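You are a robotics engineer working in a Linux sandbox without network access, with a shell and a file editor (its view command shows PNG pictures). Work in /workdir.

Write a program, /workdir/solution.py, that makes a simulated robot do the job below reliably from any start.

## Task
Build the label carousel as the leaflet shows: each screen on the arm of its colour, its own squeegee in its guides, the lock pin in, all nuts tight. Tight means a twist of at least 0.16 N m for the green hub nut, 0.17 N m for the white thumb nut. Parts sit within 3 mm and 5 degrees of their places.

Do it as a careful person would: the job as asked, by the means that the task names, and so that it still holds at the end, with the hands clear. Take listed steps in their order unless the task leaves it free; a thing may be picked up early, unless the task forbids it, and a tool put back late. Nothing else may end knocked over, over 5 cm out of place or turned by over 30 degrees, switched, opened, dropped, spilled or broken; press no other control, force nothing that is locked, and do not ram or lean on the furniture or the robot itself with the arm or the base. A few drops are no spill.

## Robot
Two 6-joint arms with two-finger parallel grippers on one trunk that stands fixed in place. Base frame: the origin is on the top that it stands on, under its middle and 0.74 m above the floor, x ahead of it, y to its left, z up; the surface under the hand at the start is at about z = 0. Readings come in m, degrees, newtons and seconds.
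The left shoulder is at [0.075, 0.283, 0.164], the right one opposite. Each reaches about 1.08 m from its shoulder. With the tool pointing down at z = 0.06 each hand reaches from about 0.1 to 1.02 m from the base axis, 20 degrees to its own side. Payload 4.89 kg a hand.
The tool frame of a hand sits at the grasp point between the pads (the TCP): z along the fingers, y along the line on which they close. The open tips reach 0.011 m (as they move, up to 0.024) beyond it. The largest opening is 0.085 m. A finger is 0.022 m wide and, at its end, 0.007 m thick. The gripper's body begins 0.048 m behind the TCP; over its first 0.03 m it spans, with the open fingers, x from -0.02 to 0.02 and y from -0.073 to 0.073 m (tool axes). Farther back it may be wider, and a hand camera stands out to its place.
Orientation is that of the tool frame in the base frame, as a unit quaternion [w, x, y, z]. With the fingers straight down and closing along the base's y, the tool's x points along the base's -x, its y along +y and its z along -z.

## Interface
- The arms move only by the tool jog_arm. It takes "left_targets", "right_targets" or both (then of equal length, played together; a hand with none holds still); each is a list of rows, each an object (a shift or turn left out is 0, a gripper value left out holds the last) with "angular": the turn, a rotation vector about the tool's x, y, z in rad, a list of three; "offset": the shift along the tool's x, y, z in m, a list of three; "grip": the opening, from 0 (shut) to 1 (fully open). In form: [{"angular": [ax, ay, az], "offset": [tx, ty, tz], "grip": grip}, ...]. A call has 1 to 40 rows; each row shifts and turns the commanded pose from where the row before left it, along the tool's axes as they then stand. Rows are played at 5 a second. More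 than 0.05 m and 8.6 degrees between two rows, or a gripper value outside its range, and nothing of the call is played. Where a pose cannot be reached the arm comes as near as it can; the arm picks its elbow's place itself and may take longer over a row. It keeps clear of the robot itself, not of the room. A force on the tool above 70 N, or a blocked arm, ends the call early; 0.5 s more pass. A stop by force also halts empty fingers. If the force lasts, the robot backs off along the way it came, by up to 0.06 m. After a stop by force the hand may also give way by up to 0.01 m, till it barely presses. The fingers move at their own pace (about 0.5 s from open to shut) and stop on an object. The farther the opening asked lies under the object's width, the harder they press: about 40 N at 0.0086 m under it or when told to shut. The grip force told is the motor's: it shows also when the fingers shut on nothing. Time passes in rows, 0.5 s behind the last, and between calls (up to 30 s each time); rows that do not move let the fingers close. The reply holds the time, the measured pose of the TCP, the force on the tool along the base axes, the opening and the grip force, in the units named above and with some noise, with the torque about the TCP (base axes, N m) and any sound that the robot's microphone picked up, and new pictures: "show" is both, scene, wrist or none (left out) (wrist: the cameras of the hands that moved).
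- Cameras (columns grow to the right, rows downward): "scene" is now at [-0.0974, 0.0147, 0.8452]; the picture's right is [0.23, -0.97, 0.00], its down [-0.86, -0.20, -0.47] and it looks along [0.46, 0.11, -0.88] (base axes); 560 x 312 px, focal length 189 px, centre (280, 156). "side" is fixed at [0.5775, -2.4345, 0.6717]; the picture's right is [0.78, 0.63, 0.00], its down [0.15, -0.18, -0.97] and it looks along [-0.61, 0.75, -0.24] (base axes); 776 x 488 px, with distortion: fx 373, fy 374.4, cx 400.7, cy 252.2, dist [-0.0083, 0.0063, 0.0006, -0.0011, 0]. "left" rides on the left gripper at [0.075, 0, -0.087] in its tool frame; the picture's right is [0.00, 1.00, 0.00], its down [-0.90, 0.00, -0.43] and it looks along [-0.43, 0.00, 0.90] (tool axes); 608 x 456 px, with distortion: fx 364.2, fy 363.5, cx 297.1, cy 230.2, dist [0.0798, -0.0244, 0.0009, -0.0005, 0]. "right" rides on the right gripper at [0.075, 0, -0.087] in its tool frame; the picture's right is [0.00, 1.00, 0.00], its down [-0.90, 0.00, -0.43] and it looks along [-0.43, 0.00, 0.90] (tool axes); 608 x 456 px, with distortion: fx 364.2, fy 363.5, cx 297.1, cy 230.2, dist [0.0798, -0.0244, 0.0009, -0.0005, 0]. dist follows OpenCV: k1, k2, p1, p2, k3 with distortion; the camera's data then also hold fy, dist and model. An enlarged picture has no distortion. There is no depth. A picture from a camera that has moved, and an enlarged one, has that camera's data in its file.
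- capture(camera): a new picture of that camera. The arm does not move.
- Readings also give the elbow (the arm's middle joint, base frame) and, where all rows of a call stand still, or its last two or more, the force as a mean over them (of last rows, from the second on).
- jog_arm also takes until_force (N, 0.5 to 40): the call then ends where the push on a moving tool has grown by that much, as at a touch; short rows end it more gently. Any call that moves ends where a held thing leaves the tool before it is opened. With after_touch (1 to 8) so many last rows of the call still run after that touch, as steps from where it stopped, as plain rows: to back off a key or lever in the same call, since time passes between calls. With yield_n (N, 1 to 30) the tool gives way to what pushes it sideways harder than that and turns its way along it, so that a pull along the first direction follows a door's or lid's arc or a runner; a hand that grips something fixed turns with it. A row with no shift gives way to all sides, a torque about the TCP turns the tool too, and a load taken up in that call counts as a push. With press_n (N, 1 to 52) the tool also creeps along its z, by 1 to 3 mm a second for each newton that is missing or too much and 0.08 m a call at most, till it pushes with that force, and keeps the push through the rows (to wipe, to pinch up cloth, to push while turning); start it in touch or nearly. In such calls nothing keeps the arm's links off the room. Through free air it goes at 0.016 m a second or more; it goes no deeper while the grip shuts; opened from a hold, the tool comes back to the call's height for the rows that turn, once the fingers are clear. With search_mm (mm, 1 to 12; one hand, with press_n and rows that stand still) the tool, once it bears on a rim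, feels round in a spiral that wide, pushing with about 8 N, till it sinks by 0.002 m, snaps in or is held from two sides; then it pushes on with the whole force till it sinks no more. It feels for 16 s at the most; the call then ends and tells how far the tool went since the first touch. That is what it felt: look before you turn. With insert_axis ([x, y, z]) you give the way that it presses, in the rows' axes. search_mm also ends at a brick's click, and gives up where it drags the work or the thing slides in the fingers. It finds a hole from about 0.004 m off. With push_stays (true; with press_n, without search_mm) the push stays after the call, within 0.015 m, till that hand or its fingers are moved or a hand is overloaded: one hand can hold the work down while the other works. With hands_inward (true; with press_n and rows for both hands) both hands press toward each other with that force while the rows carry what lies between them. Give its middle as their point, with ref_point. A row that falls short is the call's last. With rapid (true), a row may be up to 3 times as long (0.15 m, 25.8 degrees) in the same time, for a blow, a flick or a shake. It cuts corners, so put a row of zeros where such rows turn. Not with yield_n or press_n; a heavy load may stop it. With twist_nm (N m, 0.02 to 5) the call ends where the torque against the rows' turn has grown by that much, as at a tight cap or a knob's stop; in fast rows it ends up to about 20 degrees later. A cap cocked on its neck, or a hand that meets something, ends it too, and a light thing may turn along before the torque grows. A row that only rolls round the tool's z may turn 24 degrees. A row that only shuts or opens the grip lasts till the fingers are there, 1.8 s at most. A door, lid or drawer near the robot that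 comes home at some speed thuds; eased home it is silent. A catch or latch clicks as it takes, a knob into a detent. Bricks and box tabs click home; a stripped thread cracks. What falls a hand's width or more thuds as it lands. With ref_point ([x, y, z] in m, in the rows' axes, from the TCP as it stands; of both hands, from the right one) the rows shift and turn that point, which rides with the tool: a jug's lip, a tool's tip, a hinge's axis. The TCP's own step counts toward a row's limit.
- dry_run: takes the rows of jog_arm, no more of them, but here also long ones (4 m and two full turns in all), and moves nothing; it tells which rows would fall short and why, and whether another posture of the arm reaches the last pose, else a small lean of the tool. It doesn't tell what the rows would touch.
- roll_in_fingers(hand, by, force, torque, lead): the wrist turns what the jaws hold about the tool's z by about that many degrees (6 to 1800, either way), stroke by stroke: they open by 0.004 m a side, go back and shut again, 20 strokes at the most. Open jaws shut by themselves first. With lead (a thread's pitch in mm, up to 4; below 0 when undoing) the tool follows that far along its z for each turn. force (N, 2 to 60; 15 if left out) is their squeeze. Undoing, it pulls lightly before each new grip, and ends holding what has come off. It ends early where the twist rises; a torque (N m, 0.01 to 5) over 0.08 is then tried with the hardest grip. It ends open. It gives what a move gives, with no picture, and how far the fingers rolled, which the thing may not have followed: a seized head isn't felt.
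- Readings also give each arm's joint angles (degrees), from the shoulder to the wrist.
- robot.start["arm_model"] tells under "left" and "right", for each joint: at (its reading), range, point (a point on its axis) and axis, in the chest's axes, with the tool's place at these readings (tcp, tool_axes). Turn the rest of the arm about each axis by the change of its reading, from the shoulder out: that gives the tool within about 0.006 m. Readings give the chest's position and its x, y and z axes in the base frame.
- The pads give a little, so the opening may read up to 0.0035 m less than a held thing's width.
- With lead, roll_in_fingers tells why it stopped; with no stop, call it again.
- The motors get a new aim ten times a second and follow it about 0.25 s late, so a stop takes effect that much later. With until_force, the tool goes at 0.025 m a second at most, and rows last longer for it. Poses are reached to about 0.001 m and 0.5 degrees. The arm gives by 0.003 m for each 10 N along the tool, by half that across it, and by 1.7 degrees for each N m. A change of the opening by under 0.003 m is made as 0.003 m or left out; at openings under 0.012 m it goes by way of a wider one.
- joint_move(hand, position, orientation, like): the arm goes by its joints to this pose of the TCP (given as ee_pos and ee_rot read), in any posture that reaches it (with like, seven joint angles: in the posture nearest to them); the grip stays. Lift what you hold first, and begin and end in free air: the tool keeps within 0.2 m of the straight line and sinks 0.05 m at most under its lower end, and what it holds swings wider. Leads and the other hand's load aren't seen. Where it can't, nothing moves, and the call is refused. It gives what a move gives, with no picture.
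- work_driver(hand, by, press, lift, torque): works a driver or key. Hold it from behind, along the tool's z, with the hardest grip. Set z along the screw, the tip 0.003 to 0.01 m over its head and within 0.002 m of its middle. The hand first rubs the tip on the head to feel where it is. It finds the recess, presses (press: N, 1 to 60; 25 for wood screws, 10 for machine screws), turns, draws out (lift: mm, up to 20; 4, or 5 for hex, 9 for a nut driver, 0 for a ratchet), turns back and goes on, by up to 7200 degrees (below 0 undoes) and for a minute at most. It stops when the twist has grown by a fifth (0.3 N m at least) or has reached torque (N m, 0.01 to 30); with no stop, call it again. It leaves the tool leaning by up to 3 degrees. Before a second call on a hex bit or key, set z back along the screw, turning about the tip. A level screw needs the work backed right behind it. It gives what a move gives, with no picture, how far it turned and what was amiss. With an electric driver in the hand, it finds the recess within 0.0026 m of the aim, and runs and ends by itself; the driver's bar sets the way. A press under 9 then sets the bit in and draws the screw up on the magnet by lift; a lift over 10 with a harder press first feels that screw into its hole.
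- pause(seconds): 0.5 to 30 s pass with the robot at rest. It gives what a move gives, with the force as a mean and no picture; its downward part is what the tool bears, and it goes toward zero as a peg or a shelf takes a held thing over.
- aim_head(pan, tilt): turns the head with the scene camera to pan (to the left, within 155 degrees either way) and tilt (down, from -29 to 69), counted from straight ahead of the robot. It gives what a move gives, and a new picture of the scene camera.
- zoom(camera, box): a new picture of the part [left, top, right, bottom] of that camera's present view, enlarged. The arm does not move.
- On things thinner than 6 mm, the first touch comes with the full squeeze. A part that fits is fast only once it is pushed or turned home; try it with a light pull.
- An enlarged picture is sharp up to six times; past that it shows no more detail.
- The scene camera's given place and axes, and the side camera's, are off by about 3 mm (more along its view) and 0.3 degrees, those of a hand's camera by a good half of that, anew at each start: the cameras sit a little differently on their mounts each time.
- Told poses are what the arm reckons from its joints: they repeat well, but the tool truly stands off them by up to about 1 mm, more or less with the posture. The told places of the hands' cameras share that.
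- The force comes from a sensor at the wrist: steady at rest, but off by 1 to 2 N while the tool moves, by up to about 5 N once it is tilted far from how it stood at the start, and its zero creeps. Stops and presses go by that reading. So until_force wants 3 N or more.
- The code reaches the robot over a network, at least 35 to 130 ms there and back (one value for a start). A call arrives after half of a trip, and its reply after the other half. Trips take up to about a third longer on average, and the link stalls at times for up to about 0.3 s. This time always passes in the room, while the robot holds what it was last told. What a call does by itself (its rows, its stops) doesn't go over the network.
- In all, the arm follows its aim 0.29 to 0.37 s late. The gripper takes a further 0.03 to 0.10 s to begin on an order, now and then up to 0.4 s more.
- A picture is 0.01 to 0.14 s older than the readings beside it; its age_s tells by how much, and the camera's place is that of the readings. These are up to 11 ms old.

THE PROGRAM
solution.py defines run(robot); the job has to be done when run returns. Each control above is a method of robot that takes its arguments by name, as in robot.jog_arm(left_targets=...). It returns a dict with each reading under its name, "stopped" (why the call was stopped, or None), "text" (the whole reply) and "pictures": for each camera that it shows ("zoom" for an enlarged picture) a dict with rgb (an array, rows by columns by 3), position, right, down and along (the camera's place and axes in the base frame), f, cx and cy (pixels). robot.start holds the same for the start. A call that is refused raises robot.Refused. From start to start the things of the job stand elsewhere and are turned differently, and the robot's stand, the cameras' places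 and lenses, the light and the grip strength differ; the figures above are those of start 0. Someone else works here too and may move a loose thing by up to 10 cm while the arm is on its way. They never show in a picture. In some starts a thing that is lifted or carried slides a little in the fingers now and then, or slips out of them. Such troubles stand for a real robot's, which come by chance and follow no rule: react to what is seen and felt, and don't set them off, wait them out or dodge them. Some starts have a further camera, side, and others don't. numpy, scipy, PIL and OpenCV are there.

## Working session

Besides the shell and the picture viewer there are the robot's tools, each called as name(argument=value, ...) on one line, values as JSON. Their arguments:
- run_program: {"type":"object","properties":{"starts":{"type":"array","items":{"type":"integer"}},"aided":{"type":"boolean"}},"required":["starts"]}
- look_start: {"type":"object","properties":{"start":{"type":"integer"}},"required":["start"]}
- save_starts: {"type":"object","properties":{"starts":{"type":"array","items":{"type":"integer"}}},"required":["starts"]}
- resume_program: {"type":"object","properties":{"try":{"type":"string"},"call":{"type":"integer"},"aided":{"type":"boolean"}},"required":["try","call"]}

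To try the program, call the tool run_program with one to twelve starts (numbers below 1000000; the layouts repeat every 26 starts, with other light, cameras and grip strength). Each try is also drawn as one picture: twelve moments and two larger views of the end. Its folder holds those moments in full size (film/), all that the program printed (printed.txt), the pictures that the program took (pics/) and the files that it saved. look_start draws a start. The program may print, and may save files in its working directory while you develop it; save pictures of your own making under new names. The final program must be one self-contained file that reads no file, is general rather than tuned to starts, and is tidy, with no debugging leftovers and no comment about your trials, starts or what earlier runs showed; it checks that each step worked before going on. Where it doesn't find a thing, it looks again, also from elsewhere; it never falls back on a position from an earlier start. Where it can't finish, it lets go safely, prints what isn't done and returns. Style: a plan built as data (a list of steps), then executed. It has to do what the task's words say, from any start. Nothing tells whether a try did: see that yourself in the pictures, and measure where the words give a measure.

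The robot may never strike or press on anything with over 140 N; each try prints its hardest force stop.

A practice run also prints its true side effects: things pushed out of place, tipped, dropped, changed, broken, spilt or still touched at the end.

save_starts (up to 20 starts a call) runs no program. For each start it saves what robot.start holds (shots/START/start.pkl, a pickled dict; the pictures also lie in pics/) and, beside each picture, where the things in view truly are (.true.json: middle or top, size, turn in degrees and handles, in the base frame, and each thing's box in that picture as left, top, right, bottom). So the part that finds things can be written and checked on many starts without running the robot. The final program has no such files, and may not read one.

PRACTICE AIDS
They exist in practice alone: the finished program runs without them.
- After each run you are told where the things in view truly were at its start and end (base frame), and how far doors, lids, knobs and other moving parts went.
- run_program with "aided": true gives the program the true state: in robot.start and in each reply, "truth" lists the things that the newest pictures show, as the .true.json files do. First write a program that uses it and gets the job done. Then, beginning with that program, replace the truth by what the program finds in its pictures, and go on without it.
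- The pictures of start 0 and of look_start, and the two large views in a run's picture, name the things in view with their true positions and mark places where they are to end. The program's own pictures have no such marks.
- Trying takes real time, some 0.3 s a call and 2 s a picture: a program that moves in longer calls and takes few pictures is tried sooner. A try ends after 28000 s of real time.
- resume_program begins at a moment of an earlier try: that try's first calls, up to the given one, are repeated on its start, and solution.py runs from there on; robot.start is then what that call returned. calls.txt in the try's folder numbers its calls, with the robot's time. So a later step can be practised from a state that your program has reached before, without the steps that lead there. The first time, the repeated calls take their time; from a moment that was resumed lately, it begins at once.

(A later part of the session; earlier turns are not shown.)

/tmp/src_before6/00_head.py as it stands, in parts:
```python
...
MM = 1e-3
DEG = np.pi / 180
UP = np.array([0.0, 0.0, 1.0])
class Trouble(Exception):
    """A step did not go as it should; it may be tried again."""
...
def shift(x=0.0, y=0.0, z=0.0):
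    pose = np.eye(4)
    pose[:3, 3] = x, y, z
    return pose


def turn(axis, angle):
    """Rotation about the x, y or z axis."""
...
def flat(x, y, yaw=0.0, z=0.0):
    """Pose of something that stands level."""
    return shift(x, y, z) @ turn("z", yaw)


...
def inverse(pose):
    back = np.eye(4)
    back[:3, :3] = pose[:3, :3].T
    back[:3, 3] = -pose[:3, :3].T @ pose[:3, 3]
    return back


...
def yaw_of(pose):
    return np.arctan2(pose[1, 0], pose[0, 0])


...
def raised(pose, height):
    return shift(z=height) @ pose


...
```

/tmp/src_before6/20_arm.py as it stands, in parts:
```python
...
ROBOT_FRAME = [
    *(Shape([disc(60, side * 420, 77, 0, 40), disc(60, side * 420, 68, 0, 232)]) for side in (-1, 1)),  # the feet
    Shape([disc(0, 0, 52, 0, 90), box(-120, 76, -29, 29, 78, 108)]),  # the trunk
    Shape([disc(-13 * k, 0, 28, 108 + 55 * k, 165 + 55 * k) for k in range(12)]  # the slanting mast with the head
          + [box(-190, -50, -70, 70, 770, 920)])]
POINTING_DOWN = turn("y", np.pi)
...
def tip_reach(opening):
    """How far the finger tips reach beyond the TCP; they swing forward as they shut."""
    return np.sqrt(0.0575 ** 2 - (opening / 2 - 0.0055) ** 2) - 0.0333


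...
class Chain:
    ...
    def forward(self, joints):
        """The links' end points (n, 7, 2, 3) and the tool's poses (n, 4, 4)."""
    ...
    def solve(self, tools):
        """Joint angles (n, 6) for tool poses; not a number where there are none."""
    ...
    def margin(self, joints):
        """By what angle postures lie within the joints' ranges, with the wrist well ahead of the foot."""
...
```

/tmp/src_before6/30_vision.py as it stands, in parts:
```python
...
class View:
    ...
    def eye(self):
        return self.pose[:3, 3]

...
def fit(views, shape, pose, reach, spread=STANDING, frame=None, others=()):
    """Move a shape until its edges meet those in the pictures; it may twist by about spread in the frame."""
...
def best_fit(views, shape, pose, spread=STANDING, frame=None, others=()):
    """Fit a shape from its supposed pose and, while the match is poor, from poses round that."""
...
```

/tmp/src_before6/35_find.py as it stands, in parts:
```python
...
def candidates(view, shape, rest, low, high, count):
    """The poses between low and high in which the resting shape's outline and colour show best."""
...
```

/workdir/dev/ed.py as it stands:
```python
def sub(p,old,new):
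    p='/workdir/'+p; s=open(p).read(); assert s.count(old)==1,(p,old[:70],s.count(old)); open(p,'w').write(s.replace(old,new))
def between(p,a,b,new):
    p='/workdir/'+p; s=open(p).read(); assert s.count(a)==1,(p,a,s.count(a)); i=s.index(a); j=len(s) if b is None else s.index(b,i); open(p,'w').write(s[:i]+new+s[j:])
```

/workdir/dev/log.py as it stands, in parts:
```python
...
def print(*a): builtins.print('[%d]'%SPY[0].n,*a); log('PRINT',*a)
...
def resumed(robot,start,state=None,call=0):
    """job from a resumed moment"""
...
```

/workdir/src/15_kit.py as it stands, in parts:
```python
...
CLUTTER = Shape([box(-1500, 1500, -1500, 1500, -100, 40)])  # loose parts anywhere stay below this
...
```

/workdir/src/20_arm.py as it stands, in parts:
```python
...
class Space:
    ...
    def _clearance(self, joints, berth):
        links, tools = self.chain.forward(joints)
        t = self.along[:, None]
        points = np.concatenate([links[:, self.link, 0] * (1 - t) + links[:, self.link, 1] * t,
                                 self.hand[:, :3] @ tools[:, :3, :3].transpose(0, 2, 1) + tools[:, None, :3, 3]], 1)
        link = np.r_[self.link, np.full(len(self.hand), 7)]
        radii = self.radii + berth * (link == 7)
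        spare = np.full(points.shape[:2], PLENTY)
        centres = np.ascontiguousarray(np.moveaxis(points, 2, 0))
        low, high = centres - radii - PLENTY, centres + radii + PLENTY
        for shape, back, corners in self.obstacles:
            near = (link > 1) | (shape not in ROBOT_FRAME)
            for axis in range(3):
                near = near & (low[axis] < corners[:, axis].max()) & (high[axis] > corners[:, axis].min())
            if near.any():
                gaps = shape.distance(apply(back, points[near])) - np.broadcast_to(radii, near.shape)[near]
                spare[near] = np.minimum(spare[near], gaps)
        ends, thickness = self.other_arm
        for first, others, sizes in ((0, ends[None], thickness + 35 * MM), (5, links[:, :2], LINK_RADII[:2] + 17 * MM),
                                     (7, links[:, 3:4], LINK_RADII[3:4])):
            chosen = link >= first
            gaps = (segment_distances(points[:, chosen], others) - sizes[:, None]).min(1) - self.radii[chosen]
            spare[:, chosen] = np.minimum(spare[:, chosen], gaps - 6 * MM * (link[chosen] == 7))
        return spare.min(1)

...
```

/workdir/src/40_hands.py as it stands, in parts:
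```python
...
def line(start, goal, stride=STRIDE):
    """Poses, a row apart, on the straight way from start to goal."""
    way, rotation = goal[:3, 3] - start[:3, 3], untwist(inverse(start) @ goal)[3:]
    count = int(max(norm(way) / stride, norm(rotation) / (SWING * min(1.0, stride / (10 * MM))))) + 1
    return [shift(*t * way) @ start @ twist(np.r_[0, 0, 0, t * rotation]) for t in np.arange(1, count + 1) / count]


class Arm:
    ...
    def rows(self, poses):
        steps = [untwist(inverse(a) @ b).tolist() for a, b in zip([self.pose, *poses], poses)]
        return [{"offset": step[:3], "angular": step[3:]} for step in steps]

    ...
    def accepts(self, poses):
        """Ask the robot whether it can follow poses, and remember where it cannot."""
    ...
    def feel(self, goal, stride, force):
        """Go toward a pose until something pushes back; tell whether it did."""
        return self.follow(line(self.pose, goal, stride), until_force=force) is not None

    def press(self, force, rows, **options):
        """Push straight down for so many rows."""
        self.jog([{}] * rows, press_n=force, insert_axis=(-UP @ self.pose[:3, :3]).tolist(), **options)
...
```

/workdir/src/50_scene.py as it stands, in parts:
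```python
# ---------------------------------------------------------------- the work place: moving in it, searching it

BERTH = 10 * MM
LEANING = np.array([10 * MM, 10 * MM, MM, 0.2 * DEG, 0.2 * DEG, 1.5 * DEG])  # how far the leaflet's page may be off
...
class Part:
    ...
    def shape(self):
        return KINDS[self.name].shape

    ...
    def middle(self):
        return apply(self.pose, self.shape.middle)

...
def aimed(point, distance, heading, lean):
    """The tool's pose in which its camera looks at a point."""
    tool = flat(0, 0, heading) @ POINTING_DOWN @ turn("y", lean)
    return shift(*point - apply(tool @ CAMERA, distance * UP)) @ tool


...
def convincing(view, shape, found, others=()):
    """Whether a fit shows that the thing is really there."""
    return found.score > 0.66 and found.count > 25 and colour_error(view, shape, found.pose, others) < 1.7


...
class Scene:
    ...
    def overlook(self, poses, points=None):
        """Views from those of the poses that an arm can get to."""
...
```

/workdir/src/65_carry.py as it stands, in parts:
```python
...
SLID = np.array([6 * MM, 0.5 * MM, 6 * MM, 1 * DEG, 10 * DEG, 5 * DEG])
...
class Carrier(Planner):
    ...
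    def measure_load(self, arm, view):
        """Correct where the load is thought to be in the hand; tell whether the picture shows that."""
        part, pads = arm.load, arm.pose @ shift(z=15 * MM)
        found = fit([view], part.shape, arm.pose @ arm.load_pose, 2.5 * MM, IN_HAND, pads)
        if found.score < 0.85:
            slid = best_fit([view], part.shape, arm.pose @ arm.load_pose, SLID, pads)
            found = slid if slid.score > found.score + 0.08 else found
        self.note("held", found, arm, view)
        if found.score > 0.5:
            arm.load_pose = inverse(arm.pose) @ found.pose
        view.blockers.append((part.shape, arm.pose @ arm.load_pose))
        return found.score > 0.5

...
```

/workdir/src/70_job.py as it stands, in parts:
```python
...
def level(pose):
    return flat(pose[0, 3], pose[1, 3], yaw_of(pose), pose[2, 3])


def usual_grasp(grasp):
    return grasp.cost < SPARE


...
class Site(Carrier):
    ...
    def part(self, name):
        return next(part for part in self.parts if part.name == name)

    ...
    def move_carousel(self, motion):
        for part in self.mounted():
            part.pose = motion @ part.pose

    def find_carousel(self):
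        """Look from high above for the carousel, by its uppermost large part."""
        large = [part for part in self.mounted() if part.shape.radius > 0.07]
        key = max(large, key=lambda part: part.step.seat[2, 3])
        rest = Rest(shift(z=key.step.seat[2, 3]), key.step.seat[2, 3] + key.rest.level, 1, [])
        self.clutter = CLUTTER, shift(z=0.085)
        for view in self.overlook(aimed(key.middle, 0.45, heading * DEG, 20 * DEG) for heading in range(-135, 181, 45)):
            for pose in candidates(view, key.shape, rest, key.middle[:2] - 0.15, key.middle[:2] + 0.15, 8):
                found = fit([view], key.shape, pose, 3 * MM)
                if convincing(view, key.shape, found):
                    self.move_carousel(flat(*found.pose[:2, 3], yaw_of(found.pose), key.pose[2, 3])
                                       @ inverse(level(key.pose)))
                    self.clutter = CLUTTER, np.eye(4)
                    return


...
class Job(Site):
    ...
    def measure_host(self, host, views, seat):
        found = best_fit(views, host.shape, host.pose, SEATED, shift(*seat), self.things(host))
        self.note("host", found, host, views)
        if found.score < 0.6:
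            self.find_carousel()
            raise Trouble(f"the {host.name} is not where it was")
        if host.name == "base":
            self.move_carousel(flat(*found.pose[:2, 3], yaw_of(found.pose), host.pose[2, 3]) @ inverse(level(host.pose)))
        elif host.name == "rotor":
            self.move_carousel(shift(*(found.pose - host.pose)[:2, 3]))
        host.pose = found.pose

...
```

View /tmp/m.png

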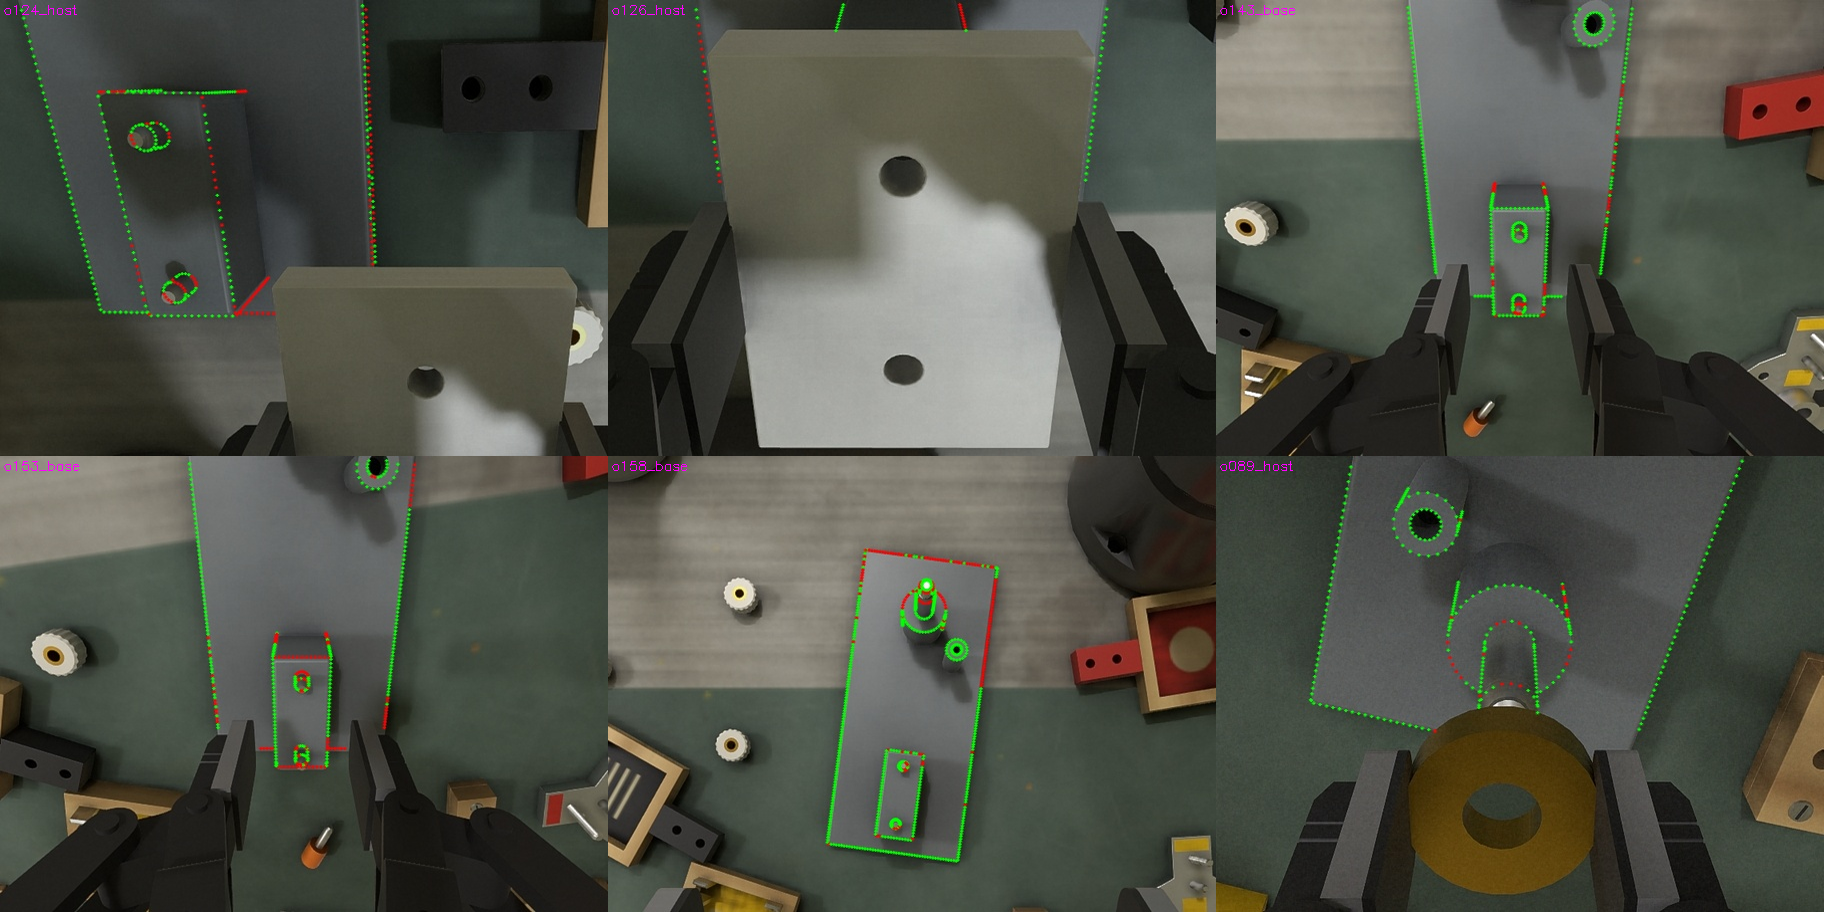

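```bash
cd /workdir
python - <<'E'
exec(open('/workdir/dev/ed.py').read())
sub('src/20_arm.py','near = (link > 1) | (shape not in ROBOT_FRAME)','near = (link > 1) | (shape not in (*ROBOT_FRAME, CLUTTER))')
sub('src/50_scene.py','''    return found.score > 0.66 and found.count > 25 and''','''    least = 0.68 if shape.radius < 0.06 else 0.55  # chance agrees more easily with a small outline
    return found.score > least and found.count > 25 and''')
sub('src/70_job.py','''        if found.score < 0.6:
            self.find_carousel()''','''        if found.score < (0.45 if host.name == "base" else 0.6):  # the base's grey edges are faint
            self.find_carousel()''')
sub('src/40_hands.py','''        """Go toward a pose until something pushes back; tell whether it did."""
''','''        """Go toward a pose until something pushes back; tell whether it did."""
        if not self.accepts(line(self.pose, goal, 3 * stride)):
            self.offers = 0
            raise Trouble(f"the {self.side} arm would meet the robot")
''')
between('src/70_job.py','''        self.clutter = CLUTTER, shift(z=0.085)''','''

# ------------''','''        above = (aimed(key.middle, 0.45, heading * DEG, 20 * DEG) for heading in range(-135, 181, 45))
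        self.clutter = CLUTTER, shift(z=0.085)
        try:
            for view in self.overlook(above):
                for pose in candidates(view, key.shape, rest, key.middle[:2] - 0.15, key.middle[:2] + 0.15, 8):
                    found = fit([view], key.shape, pose, 3 * MM)
                    if convincing(view, key.shape, found):
                        return self.move_carousel(slid(key.pose, found.pose))
        finally:
            self.clutter = CLUTTER, np.eye(4)
''')
sub('src/70_job.py','''def usual_grasp(grasp):''','''def slid(before, after):
    """The level motion from one pose to another."""
    return flat(*after[:2, 3], yaw_of(after)) @ inverse(flat(*before[:2, 3], yaw_of(before)))


def usual_grasp(grasp):''')
sub('src/70_job.py','self.move_carousel(flat(*found.pose[:2, 3], yaw_of(found.pose), host.pose[2, 3]) @ inverse(level(host.pose)))','self.move_carousel(slid(host.pose, found.pose))')
sub('src/65_carry.py','''            slid = best_fit([view], part.shape, arm.pose @ arm.load_pose, SLID, pads)
            found = slid if slid.score > found.score + 0.08 else found''','''            wider = best_fit([view], part.shape, arm.pose @ arm.load_pose, SLID, pads)
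            found = wider if wider.score > found.score + 0.08 else found''')
E
cat > dev/x.py <<'E'
def run(robot):
    robot,job=resumed(robot,58,'019_start58/state_9.pkl',355)
    arm=job.arms[0]; out=[]; foot=np.array([0.06,0.42,0])
    for bearing,z,lean,yaw in itertools.product((-20,-65),(0.003,0.035,0.07,0.11),(0,20,-20),range(0,360,45)):
        d=np.array([np.cos(bearing*DEG),np.sin(bearing*DEG),0])
        poses=[shift(*foot+d*r+z*UP)@turn('z',yaw*DEG)@POINTING_DOWN@turn('y',lean*DEG)@shift(z=-tip_reach(0.032)) for r in np.linspace(0.22,0.09,34)]
        q=arm.chain.solve(poses)
        if not np.isfinite(q).all() or arm.chain.margin(q).min()<0: continue
        lead=list(arm.chain.forward(np.linspace(arm.joints,arm.chain.solve(raised(poses[0],0.05))[0],7)[1:])[1])
        try: t=robot._r.dry_run(right_targets=arm.rows(lead+poses))['text']
        except robot.Refused as e: t='refused '+str(e)
        out.append((bearing,z,lean,yaw,q,t))
    pickle.dump((out,arm.opening),open('probe.pkl','wb')); print(len(out))
E
python dev/lint.py; python dev/build.py log.py x.py
```

```text
undefined set()
unknown attrs {('self', 'name')}
unused {'_', 'ndimage', 'run'}
long [(948, 122), (1861, 123)]
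2097 lines
```

resume_program(try="019_start58", call=355)

```text
start 58: the program ran to its end; ended at 720 s after 184 calls; force stops 0; side effects: none; picture: runs/020_start58/film.png
truly, at the start (base frame, m): carousel base middle [0.19, 0.243, 0.047], turned 90.0 degrees; white platen middle [0.526, 0.204, 0.006], turned 163.0 degrees; brass bearing ring middle [0.651, -0.08, 0.004], turned -142.0 degrees; four-armed rotor middle [0.395, 0.443, 0.017], turned -86.0 degrees; yellow screen middle [0.419, 0.078, 0.014], turned -108.0 degrees; small yellow squeegee middle [0.517, -0.069, 0.033], turned -90.0 degrees; red screen middle [0.179, 0.422, 0.014], turned -171.0 degrees; small red squeegee middle [0.449, -0.069, 0.033], turned -90.0 degrees; blue screen middle [0.525, 0.353, 0.014], turned 180.0 degrees; small blue squeegee middle [0.551, -0.069, 0.033], turned -90.0 degrees; black screen middle [0.236, 0.097, 0.014], turned -1.0 degrees; small black squeegee middle [0.483, -0.069, 0.033], turned -90.0 degrees; white thumb nut middle [0.581, -0.15, 0.008], turned -118.0 degrees; exposure box leaflet middle [0.692, -0.45, 0.133], turned -90.0 degrees; carousel leaflet middle [0.684, 0.194, 0.133], turned -91.0 degrees; exposure tube middle [0.415, -0.254, 0.02], turned -90.0 degrees
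truly, at the end (base frame, m): carousel base middle [0.22, 0.226, 0.047], turned 83.0 degrees; white platen middle [0.286, 0.217, 0.052], turned 83.0 degrees; four-armed rotor middle [0.16, 0.234, 0.071], turned 83.0 degrees; white collar middle [0.16, 0.233, 0.078], turned -90.0 degrees; yellow screen middle [0.264, 0.22, 0.074], turned 83.0 degrees; small yellow squeegee middle [0.517, -0.069, 0.033], turned -90.0 degrees; red screen middle [0.179, 0.422, 0.014], turned -171.0 degrees; small red squeegee middle [0.449, -0.069, 0.033], turned -90.0 degrees; blue screen middle [0.525, 0.353, 0.014], turned 180.0 degrees; small blue squeegee middle [0.551, -0.069, 0.033], turned -90.0 degrees; black screen middle [0.291, 0.012, 0.014], turned -30.0 degrees; small black squeegee middle [0.483, -0.069, 0.033], turned -90.0 degrees; orange lock pin middle [0.189, 0.256, 0.06], turned -11.0 degrees; green hub nut middle [0.16, 0.234, 0.09], turned -157.0 degrees; white thumb nut middle [0.138, 0.098, 0.008], turned -29.0 degrees; white thumb nut middle [0.25, 0.091, 0.008], turned 10.0 degrees
truly, parts that move: light switch rocker turns from -7 (shut) to 7 (open) degrees: 7 at the start, 7 to 7 on the way, 7 at the end
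[355] 184
```

```bash
cd /workdir && ls && ls src dev runs | head -120 && wc -l src/*
```

```text
dev
pics
runs
shots
solution.py
src
start0
dev:
all6.sh
base.py
build.py
dims.py
ed.py
kin0.py
lg.sh
lib.py
lint.py
log.py
map.py
mont.py
plan_lib.py
r1.py
r2.py
rect.py
replay.py
states
t1.py
t2.py
t3.py
t4.py
t5.py
t6.py
t7.py
t8.py
truth.py
x.py

runs:
003_start1
004_start0
005_start0
006_start0
007_start0
008_start0
009_start0
010_start1
010_start13
010_start14
010_start17
010_start18
010_start19
010_start2
010_start4
010_start6
010_start8
011_start0
012_start0
013_start0
014_start0
015_start0
016_start29
016_start31
016_start33
016_start35
016_start36
016_start37
016_start38
016_start41
016_start42
017_start0
018_start46
018_start47
018_start48
018_start49
018_start50
018_start51
019_start58
019_start63
020_start58

src:
00_head.py
10_shapes.py
15_kit.py
20_arm.py
30_vision.py
35_find.py
40_hands.py
50_scene.py
60_ways.py
65_carry.py
70_job.py
90_plan.py
   101 src/00_head.py
   144 src/10_shapes.py
   104 src/15_kit.py
   241 src/20_arm.py
   156 src/30_vision.py
    91 src/35_find.py
   140 src/40_hands.py
   306 src/50_scene.py
   134 src/60_ways.py
   133 src/65_carry.py
   402 src/70_job.py
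    41 src/90_plan.py
  1993 total
```

```bash
cd /workdir && cat src/00_head.py src/10_shapes.py src/15_kit.py
```

```text
"""Build the label carousel from its kit with two arms and their hand cameras.

Parts are described as a few boxes and cylinders.  The same description serves to
find them in pictures, to measure them by their edges, and to plan moves round them.
The job itself is the list PLAN near the end of the file.
"""
import itertools
import re
from collections import Counter, namedtuple
from copy import copy
from dataclasses import dataclass

import cv2
import numpy as np
from scipy import fft, ndimage
from scipy.spatial.transform import Rotation

MM = 1e-3
DEG = np.pi / 180
UP = np.array([0.0, 0.0, 1.0])


class Trouble(Exception):
    """A step did not go as it should; it may be tried again."""


# ---------------------------------------------------------------- poses (4 x 4 matrices)

def shift(x=0.0, y=0.0, z=0.0):
    pose = np.eye(4)
    pose[:3, 3] = x, y, z
    return pose


def turn(axis, angle):
    """Rotation about the x, y or z axis."""
    i, j = {"x": (1, 2), "y": (2, 0), "z": (0, 1)}[axis]
    pose = np.eye(4)
    pose[i, i] = pose[j, j] = np.cos(angle)
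    pose[j, i] = np.sin(angle)
    pose[i, j] = -pose[j, i]
    return pose


def flat(x, y, yaw=0.0, z=0.0):
    """Pose of something that stands level."""
    return shift(x, y, z) @ turn("z", yaw)


def twist(six):
    """Pose from a shift and a rotation vector."""
    pose = shift(*six[:3])
    pose[:3, :3] = Rotation.from_rotvec(six[3:]).as_matrix()
    return pose


def untwist(pose):
    return np.r_[pose[:3, 3], Rotation.from_matrix(pose[:3, :3]).as_rotvec()]


def inverse(pose):
    back = np.eye(4)
    back[:3, :3] = pose[:3, :3].T
    back[:3, 3] = -pose[:3, :3].T @ pose[:3, 3]
    return back


def apply(pose, points):
    return np.asarray(points) @ pose[:3, :3].T + pose[:3, 3]


def yaw_of(pose):
    return np.arctan2(pose[1, 0], pose[0, 0])


def lean_of(pose):
    """Angle between a pose's z axis and the vertical, upward."""
    return np.arccos(np.clip(pose[2, 2], -1, 1))


def wrap(angle):
    return (angle + np.pi) % (2 * np.pi) - np.pi


def norm(vectors):
    return np.sqrt(np.einsum("...i,...i", vectors, vectors))


def unit(vectors):
    return vectors / np.maximum(norm(vectors), 1e-12)[..., None]


def raised(pose, height):
    return shift(z=height) @ pose


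def apart(a, b):
    """Level distance between two poses."""
    return float(norm(a[:2, 3] - b[:2, 3]))


# ---------------------------------------------------------------- shapes

Solid = namedtuple("Solid", "round centre half colour trust")


def box(x0, x1, y0, y1, z0, z1, colour=None, trust=1.0):
    """A box, in mm.  One without height is a mark on a face; trust weighs its edges."""
    low, high = np.array([x0, y0, z0]) * MM, np.array([x1, y1, z1]) * MM
    return Solid(False, (low + high) / 2, np.abs(high - low) / 2, colour, trust)


def disc(x, y, radius, z0, z1, colour=None, trust=1.0):
    """An upright cylinder, in mm.  One without height is a mark or the mouth of a hole."""
    centre = np.array([x, y, (z0 + z1) / 2]) * MM
    return Solid(True, centre, np.array([radius, radius, (z1 - z0) / 2]) * MM, colour, trust)


def quarter_turned(solid, quarters):
    """The solid after so many quarter turns about the z axis."""
    rotation = turn("z", quarters * np.pi / 2)[:3, :3].round()
    return solid._replace(centre=rotation @ solid.centre, half=np.abs(rotation @ solid.half))


def rim(solid, height, spacing):
    """Points, tangents and outward normals round a solid at one height."""
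    if solid.round:
        count = max(20, int(2 * np.pi * solid.half[0] / spacing))
        angle = (np.arange(count) + 0.5) * 2 * np.pi / count
        out = np.c_[np.cos(angle), np.sin(angle), np.zeros(count)]
        points = out * solid.half[0]
    else:
        points, out = [], []
        for i, sign in itertools.product((0, 1), (-1, 1)):
            count = max(2, int(2 * solid.half[1 - i] / spacing))
            side = np.zeros((count, 3))
            side[:, 1 - i] = ((np.arange(count) + 0.5) / count * 2 - 1) * solid.half[1 - i]
            side[:, i] = sign * solid.half[i]
            points.append(side)
            out.append(np.tile(np.eye(3)[i] * sign, (count, 1)))
        points, out = np.vstack(points), np.vstack(out)
    return points + [*solid.centre[:2], height], np.cross(UP, out), out


class Shape:
    """A rigid thing made of solids, in its own frame."""

    def __init__(self, solids, spacing=1.5 * MM):
        self.solids, self.spacing = solids, spacing
        self.bodies = [s for s in solids if s.half[2] > 0]
        self.centres = np.array([s.centre for s in self.bodies])
        self.halves = np.array([s.half for s in self.bodies])
        self.rounds = np.array([s.round for s in self.bodies])
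        self.low = (self.centres - self.halves).min(0)
        self.high = (self.centres + self.halves).max(0)
        self.middle = (self.low + self.high) / 2
        self.radius = float(norm(self.high - self.middle))
        self.corners = np.array(list(itertools.product(*zip(self.low, self.high))))
        self.paint = {}  # for each colour, points on the top faces that show it
        for number, solid in enumerate(solids):
            if solid.colour:
                earlier = self.paint.get(solid.colour, np.zeros((0, 3)))
                self.paint[solid.colour] = np.vstack([earlier, self._open_face(solid, solids[number + 1:])])

    @staticmethod
    def _open_face(solid, others):
        """Points on a solid's top that none of the others stands on."""
        grid = np.array(list(itertools.product(np.linspace(-0.9, 0.9, 11), np.linspace(-0.9, 0.9, 11), [1])))
        points = solid.centre + solid.half * (grid[norm(grid[:, :2]) < 0.92] if solid.round else grid)
        for other in others:
            if abs(other.centre[2] - other.half[2] - solid.centre[2] - solid.half[2]) < MM:
                gap = np.abs(points - other.centre)[:, :2] / (other.half[:2] + 0.4 * MM)
                points = points[(norm(gap) if other.round else gap.max(1)) > 1]
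        return points

    def distances(self, points):
        """Signed distance of each body (first axis) from each point."""
        column = (-1,) + (1,) * (np.ndim(points) - 1)
        x, y, z = (np.abs(points[..., i] - self.centres[:, i].reshape(column)) for i in range(3))
        x[self.rounds] = np.sqrt(x[self.rounds] ** 2 + y[self.rounds] ** 2)
        y[self.rounds] = -1.0
        x, y, z = (offset - half.reshape(column) for offset, half in zip((x, y, z), self.halves.T))
        outside = np.sqrt(np.maximum(x, 0) ** 2 + np.maximum(y, 0) ** 2 + np.maximum(z, 0) ** 2)
        return outside + np.minimum(np.maximum(np.maximum(x, y), z), 0)

    def distance(self, points):
        return self.distances(points).min(0)

    def hides(self, eye, points, slack=0.3 * MM):
        """Which points lie behind or inside a body, seen from the eye."""
        start = eye - self.centres
        way = (points - eye)[:, None, :] + 1e-12
        half = self.halves - slack
        a, b = (-half - start) / way, (half - start) / way
        near, far = np.minimum(a, b), np.maximum(a, b)
        speed = (way[..., :2] ** 2).sum(-1)
        closest = -(way[..., :2] * start[:, :2]).sum(-1) / speed
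        inside = closest ** 2 - ((start[:, :2] ** 2).sum(-1) - half[:, 0] ** 2) / speed
        chord = np.where(inside > 0, np.sqrt(np.abs(inside)), -1.0)
        enter = np.where(self.rounds, closest - chord, near[..., :2].max(-1))
        leave = np.where(self.rounds, closest + chord, far[..., :2].min(-1))
        enter, leave = np.maximum(enter, near[..., 2]), np.minimum(leave, far[..., 2])
        return ((enter < leave) & (enter < 1) & (leave > 0)).any(-1)

    def edges(self, eye):
        """Rows of point, tangent, trust and solid number for the edges seen from the eye."""
        rows = []
        for number, s in enumerate(self.solids):
            if s.trust == 0:
                continue
            bottom, top = s.centre[2] - s.half[2], s.centre[2] + s.half[2]
            lines = [(*rim(s, top, self.spacing), s.trust)]
            if top > bottom:
                lines.append((*rim(s, bottom, self.spacing), s.trust * 0.3))
                lines += [(*line, s.trust * 0.7) for line in self._uprights(s, eye, bottom, top)]
            for points, tangents, out, trust in lines:
                free = ~self._buried(s, points + 0.3 * MM * (out - UP))
                rows.append(np.c_[points, tangents, np.tile([trust, number], (len(points), 1))][free])
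        rows = np.vstack(rows)
        return rows[~self.hides(eye, rows[:, :3])]

    def _uprights(self, solid, eye, bottom, top):
        """The vertical edges of a box, or the outline of a cylinder's wall."""
        if solid.round:
            toward = eye[:2] - solid.centre[:2]
            if norm(toward) < 1.5 * solid.half[0]:
                return
            bearing, spread = np.arctan2(*toward[::-1]), np.arccos(solid.half[0] / norm(toward))
            outs = [(np.cos(bearing + s), np.sin(bearing + s), 0) for s in (-spread, spread)]
        else:
            outs = [(x, y, 0) for x in (-1, 1) for y in (-1, 1)]
        count = max(2, int((top - bottom) / self.spacing))
        heights = bottom + (np.arange(count) + 0.5) / count * (top - bottom)
        for out in np.array(outs):
            foot = solid.centre * [1, 1, 0] + out * solid.half
            yield foot + heights[:, None] * UP, np.tile(UP, (count, 1)), out

    def _buried(self, solid, points):
        """Which points lie in another body of the solid's colour, so that no edge shows."""
        alike = np.array([b is not solid and b.colour == solid.colour for b in self.bodies])
        if solid.half[2] == 0 or not alike.any():
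            return np.zeros(len(points), bool)
        return self.distances(points)[alike].min(0) < 0


# ---------------------------------------------------------------- the kit

# A place for the pads: its point on the resting part, the lowest the tips may go and the width (in mm),
# the hand's heading and its leans from the vertical (in degrees), and how much it is disliked.
Grip = namedtuple("Grip", "x y floor width heading leans cost", defaults=(0, (0, 12, 24, 36), 0.0))
SPARE = 1.0  # a grip that is disliked this much serves only to get a part out of an awkward place
# A way to lie on the bench: the part's pose over a level frame, the height at which it is
# searched for, how many turns look the same (0: all) and where it can be gripped.
Rest = namedtuple("Rest", "pose level symmetry grips")
Kind = namedtuple("Kind", "shape symmetry rests")


def spare(x, y, floor, width, heading=0):
    return Grip(x, y, floor, width, heading, (0, 15, 30, 43, 55), SPARE)


def upright(solids, level, symmetry, grips, spacing=1.5):
    return Kind(Shape(solids, spacing * MM), symmetry, [Rest(np.eye(4), level * MM, symmetry, grips)])


def washer(radius, colour):
    solids = [disc(0, 0, radius, 0, 8, colour), disc(0, 0, 6.4, 8, 8)]
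    grips = [Grip(0, 0, 1.5, 2 * radius, 0, (0, 12, 24)), spare(0, 0, 1.5, 2 * radius)]
    return upright(solids, 8, 0, grips, spacing=1)


def knurled_nut(radius, neck, insert, bore, colour):
    solids = [disc(0, 0, neck, 0, 5, colour, 0.3), disc(0, 0, radius - 0.3, 5, 14.1, colour, 0.3),
              disc(0, 0, insert, 15, 15, "brass", 2), disc(0, 0, bore, 15, 15, "dark", 2)]
    return upright(solids, 15, 0, [Grip(0, 0, 4.5, 2 * radius), spare(0, 0, 2, 2 * radius)], spacing=1)


def screen(colour):
    """A screen, with its origin where the spindle will be."""
    solids = [box(31, 78, -12, 12, 0, 16, colour), box(78, 87, -42, 42, 0, 16, "wood"),
              box(169, 178, -42, 42, 0, 16, "wood"), box(87, 169, -42, -33, 0, 16, "wood"),
              box(87, 169, 33, 42, 0, 16, "wood"), box(86, 170, -34, 34, 0, 2, trust=0),
              disc(40, 0, 3.35, 16, 16, trust=2), disc(60, 0, 3.35, 16, 16, trust=2)]
    solids += [box(x - 1.5, x + 1.5, side * 22, side * 33, 16, 27, trust=0.3)
               for x in (153.2, 167.8) for side in (-1, 1)]
    grips = [Grip(x, 0, 3, 24, 0, cost=cost) for x, cost in ((63, 0), (55, 0.2), (46, 0.5))]
    grips += [spare(x, 0, 3, 24) for x in (42, 62)] + [spare(116, y, 5, 9) for y in (-37.5, 37.5)]
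    return upright(solids, 16, 1, grips, spacing=2)


def squeegee(colour):
    """A squeegee stands in its rack; one that has fallen lies on its face."""
    shape = Shape([box(-2, 2, -25, 25, 30, 44, colour, 0), box(-5, 5, -31.5, 31.5, 10, 54),
                   box(-2.5, 2.5, -31.5, 31.5, 0, 10, trust=0)])
    lying = Rest(shift(z=5 * MM) @ turn("y", np.pi / 2), 10 * MM, 1,
                 [Grip(40, 0, 1.5, 63, 0, (45, 54)), spare(32, 0, 1.5, 63)])
    return Kind(shape, 2, [Rest(np.eye(4), 54 * MM, 2, [Grip(0, 0, 38, 10, 90)]), lying])


COLOURS = ("yellow", "red", "blue", "black")  # the rotor's arms, a quarter turn apart
LOCK = 25.5  # x and y of the lock pin's hole, in the rotor and in the base

BASE = upright(
    [box(-50, 172, -50, 50, 0, 9, "slate", 0.4), box(98, 158, -13, 13, 9, 45.5, "slate", 0.4),
     disc(0, 0, 15, 9, 46, "slate"), disc(0, 0, 6, 46, 79.5), disc(0, 0, 4, 79.5, 93, trust=0.5),
     disc(0, 0, 3, 94.5, 94.5), disc(LOCK, LOCK, 7, 9, 53, "slate"), disc(LOCK, LOCK, 3.4, 53, 53, trust=2),
     disc(108, 0, 3, 45.5, 53), disc(148, 0, 3, 45.5, 53)],
    9, 1, [Grip(110, 0, 20, 26, 0)], spacing=2)
ROTOR = upright(
    [disc(0, 0, 48, 0, 8, "metal", 0.4), disc(0, 0, 12, 8, 20, "metal"), disc(0, 0, 6.25, 20, 20, trust=2),
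     disc(LOCK, LOCK, 3.45, 8, 8, "dark", 2)]
    + [quarter_turned(solid, k) for k, colour in enumerate(COLOURS) for solid in (
        box(30, 77, -15, 15, 0, 8, "metal"), box(15, 30, -9, 9, 8, 8, colour), box(66, 75, -13, 13, 8, 8, colour),
        disc(40, 0, 3, 8, 24, trust=0.4), disc(60, 0, 3, 8, 33, trust=0.4))],
    8, 1, [Grip(0, 0, 9.5, 23, 22.5 + 45 * k, (0, 12, 24)) for k in range(4)], spacing=2)
PLATEN = upright([box(-40, 40, -28, 28, 0, 12, "white"), disc(-20, 0, 3.5, 12, 12, trust=2),
                  disc(20, 0, 3.5, 12, 12, trust=2)],
                 12, 2, [Grip(0, 0, 2, 56), spare(0, 0, 2, 80, 90), *(spare(x, 0, 2, 56) for x in (-26, 0, 26))])
PIN = Kind(
    Shape([disc(0, 0, 5, 4, 9, "orange", 0), disc(0, 0, 7, 0, 16, trust=0.5), disc(0, 0, 7, 0, 0, trust=1.5),
           disc(0, 0, 6, 16, 17, trust=0.5), disc(0, 0, 3, -17, 0, trust=0.6), disc(0, 0, 1.9, -19, -17, trust=0),
           disc(0, 0, 1.9, -19, -19)], MM),
    0, [Rest(shift(z=7 * MM) @ turn("y", -np.pi / 2), 7 * MM, 1,
             [Grip(-12, 0, 1.5, 14, 0, (0, 24, 45, 54)), *(spare(x, 0, 1.5, 14) for x in (-19, -9, 1)),
              *(spare(1, y, 1.5, 36, 90) for y in (-6, 0, 6))])])
KINDS = {"base": BASE, "rotor": ROTOR, "platen": PLATEN, "lock pin": PIN,
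         "bearing ring": washer(16, "brass"), "collar": washer(13, "white"),
         "hub nut": knurled_nut(17, 9, 6.4, 4.25, "green"), "thumb nut": knurled_nut(12, 8, 5.4, 3.25, "white"),
         **{f"{colour} screen": screen(colour) for colour in COLOURS},
         **{f"{colour} squeegee": squeegee(colour) for colour in COLOURS}}

# The work place, in the frame of the squeegee rack, which is screwed to the bench.
SLOTS = (-51, -17, 17, 51)
RACK = upright([box(x - 5, x + 5, -31.5, 31.5, 28, 60, colour)
                for x, colour in zip(SLOTS, ("red", "black", "yellow", "blue"))], 60, 1, [])
BENCH = (-557 * MM, 290 * MM), (-200 * MM, 600 * MM)  # x and y range in which parts can lie
MAT = (-430 * MM, 90 * MM), (-60 * MM, 540 * MM)  # and in which they may be laid down
TABLE = Shape([box(-1500, 1500, -1500, 1500, -100, 0)])
CLUTTER = Shape([box(-1500, 1500, -1500, 1500, -100, 40)])  # loose parts anywhere stay below this
WALLS = Shape([box(-1500, 500, 617, 900, -100, 1500), box(303, 600, -1500, 900, -100, 1500),
               box(-305, -205, 596, 620, 400, 505)])  # left wall, front wall, light switch
FIXTURES = [Shape([solid]) for solid in (
    box(-72, 72, -36, 36, 0, 28),  # the rack
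    box(-126, -74, 374, 398, 0, 18),  # the pin's stand
    box(-161, -7, -198, -55, 0, 30),  # the neighbouring kit: tubes, starters, feet, box
    box(-220, -166, -600, -192, 0, 60), box(-274, -250, -600, -178, 0, 28), box(-145, 45, -750, -218, 0, 60))]
LEAFLET = Shape([box(152 * k / 10, 192, -210, 210, 0, 26.5 * (k + 1)) for k in range(10)])
LEAFLET_STAND, OTHER_LEAFLET = flat(94 * MM, 279 * MM), flat(94 * MM, -376 * MM)  # this kit's one stands loose
PAGE, PAGE_SLOPE = Shape([box(0, 300, -210, 210, -1, 0)], 4 * MM), turn("y", -60 * DEG)
```

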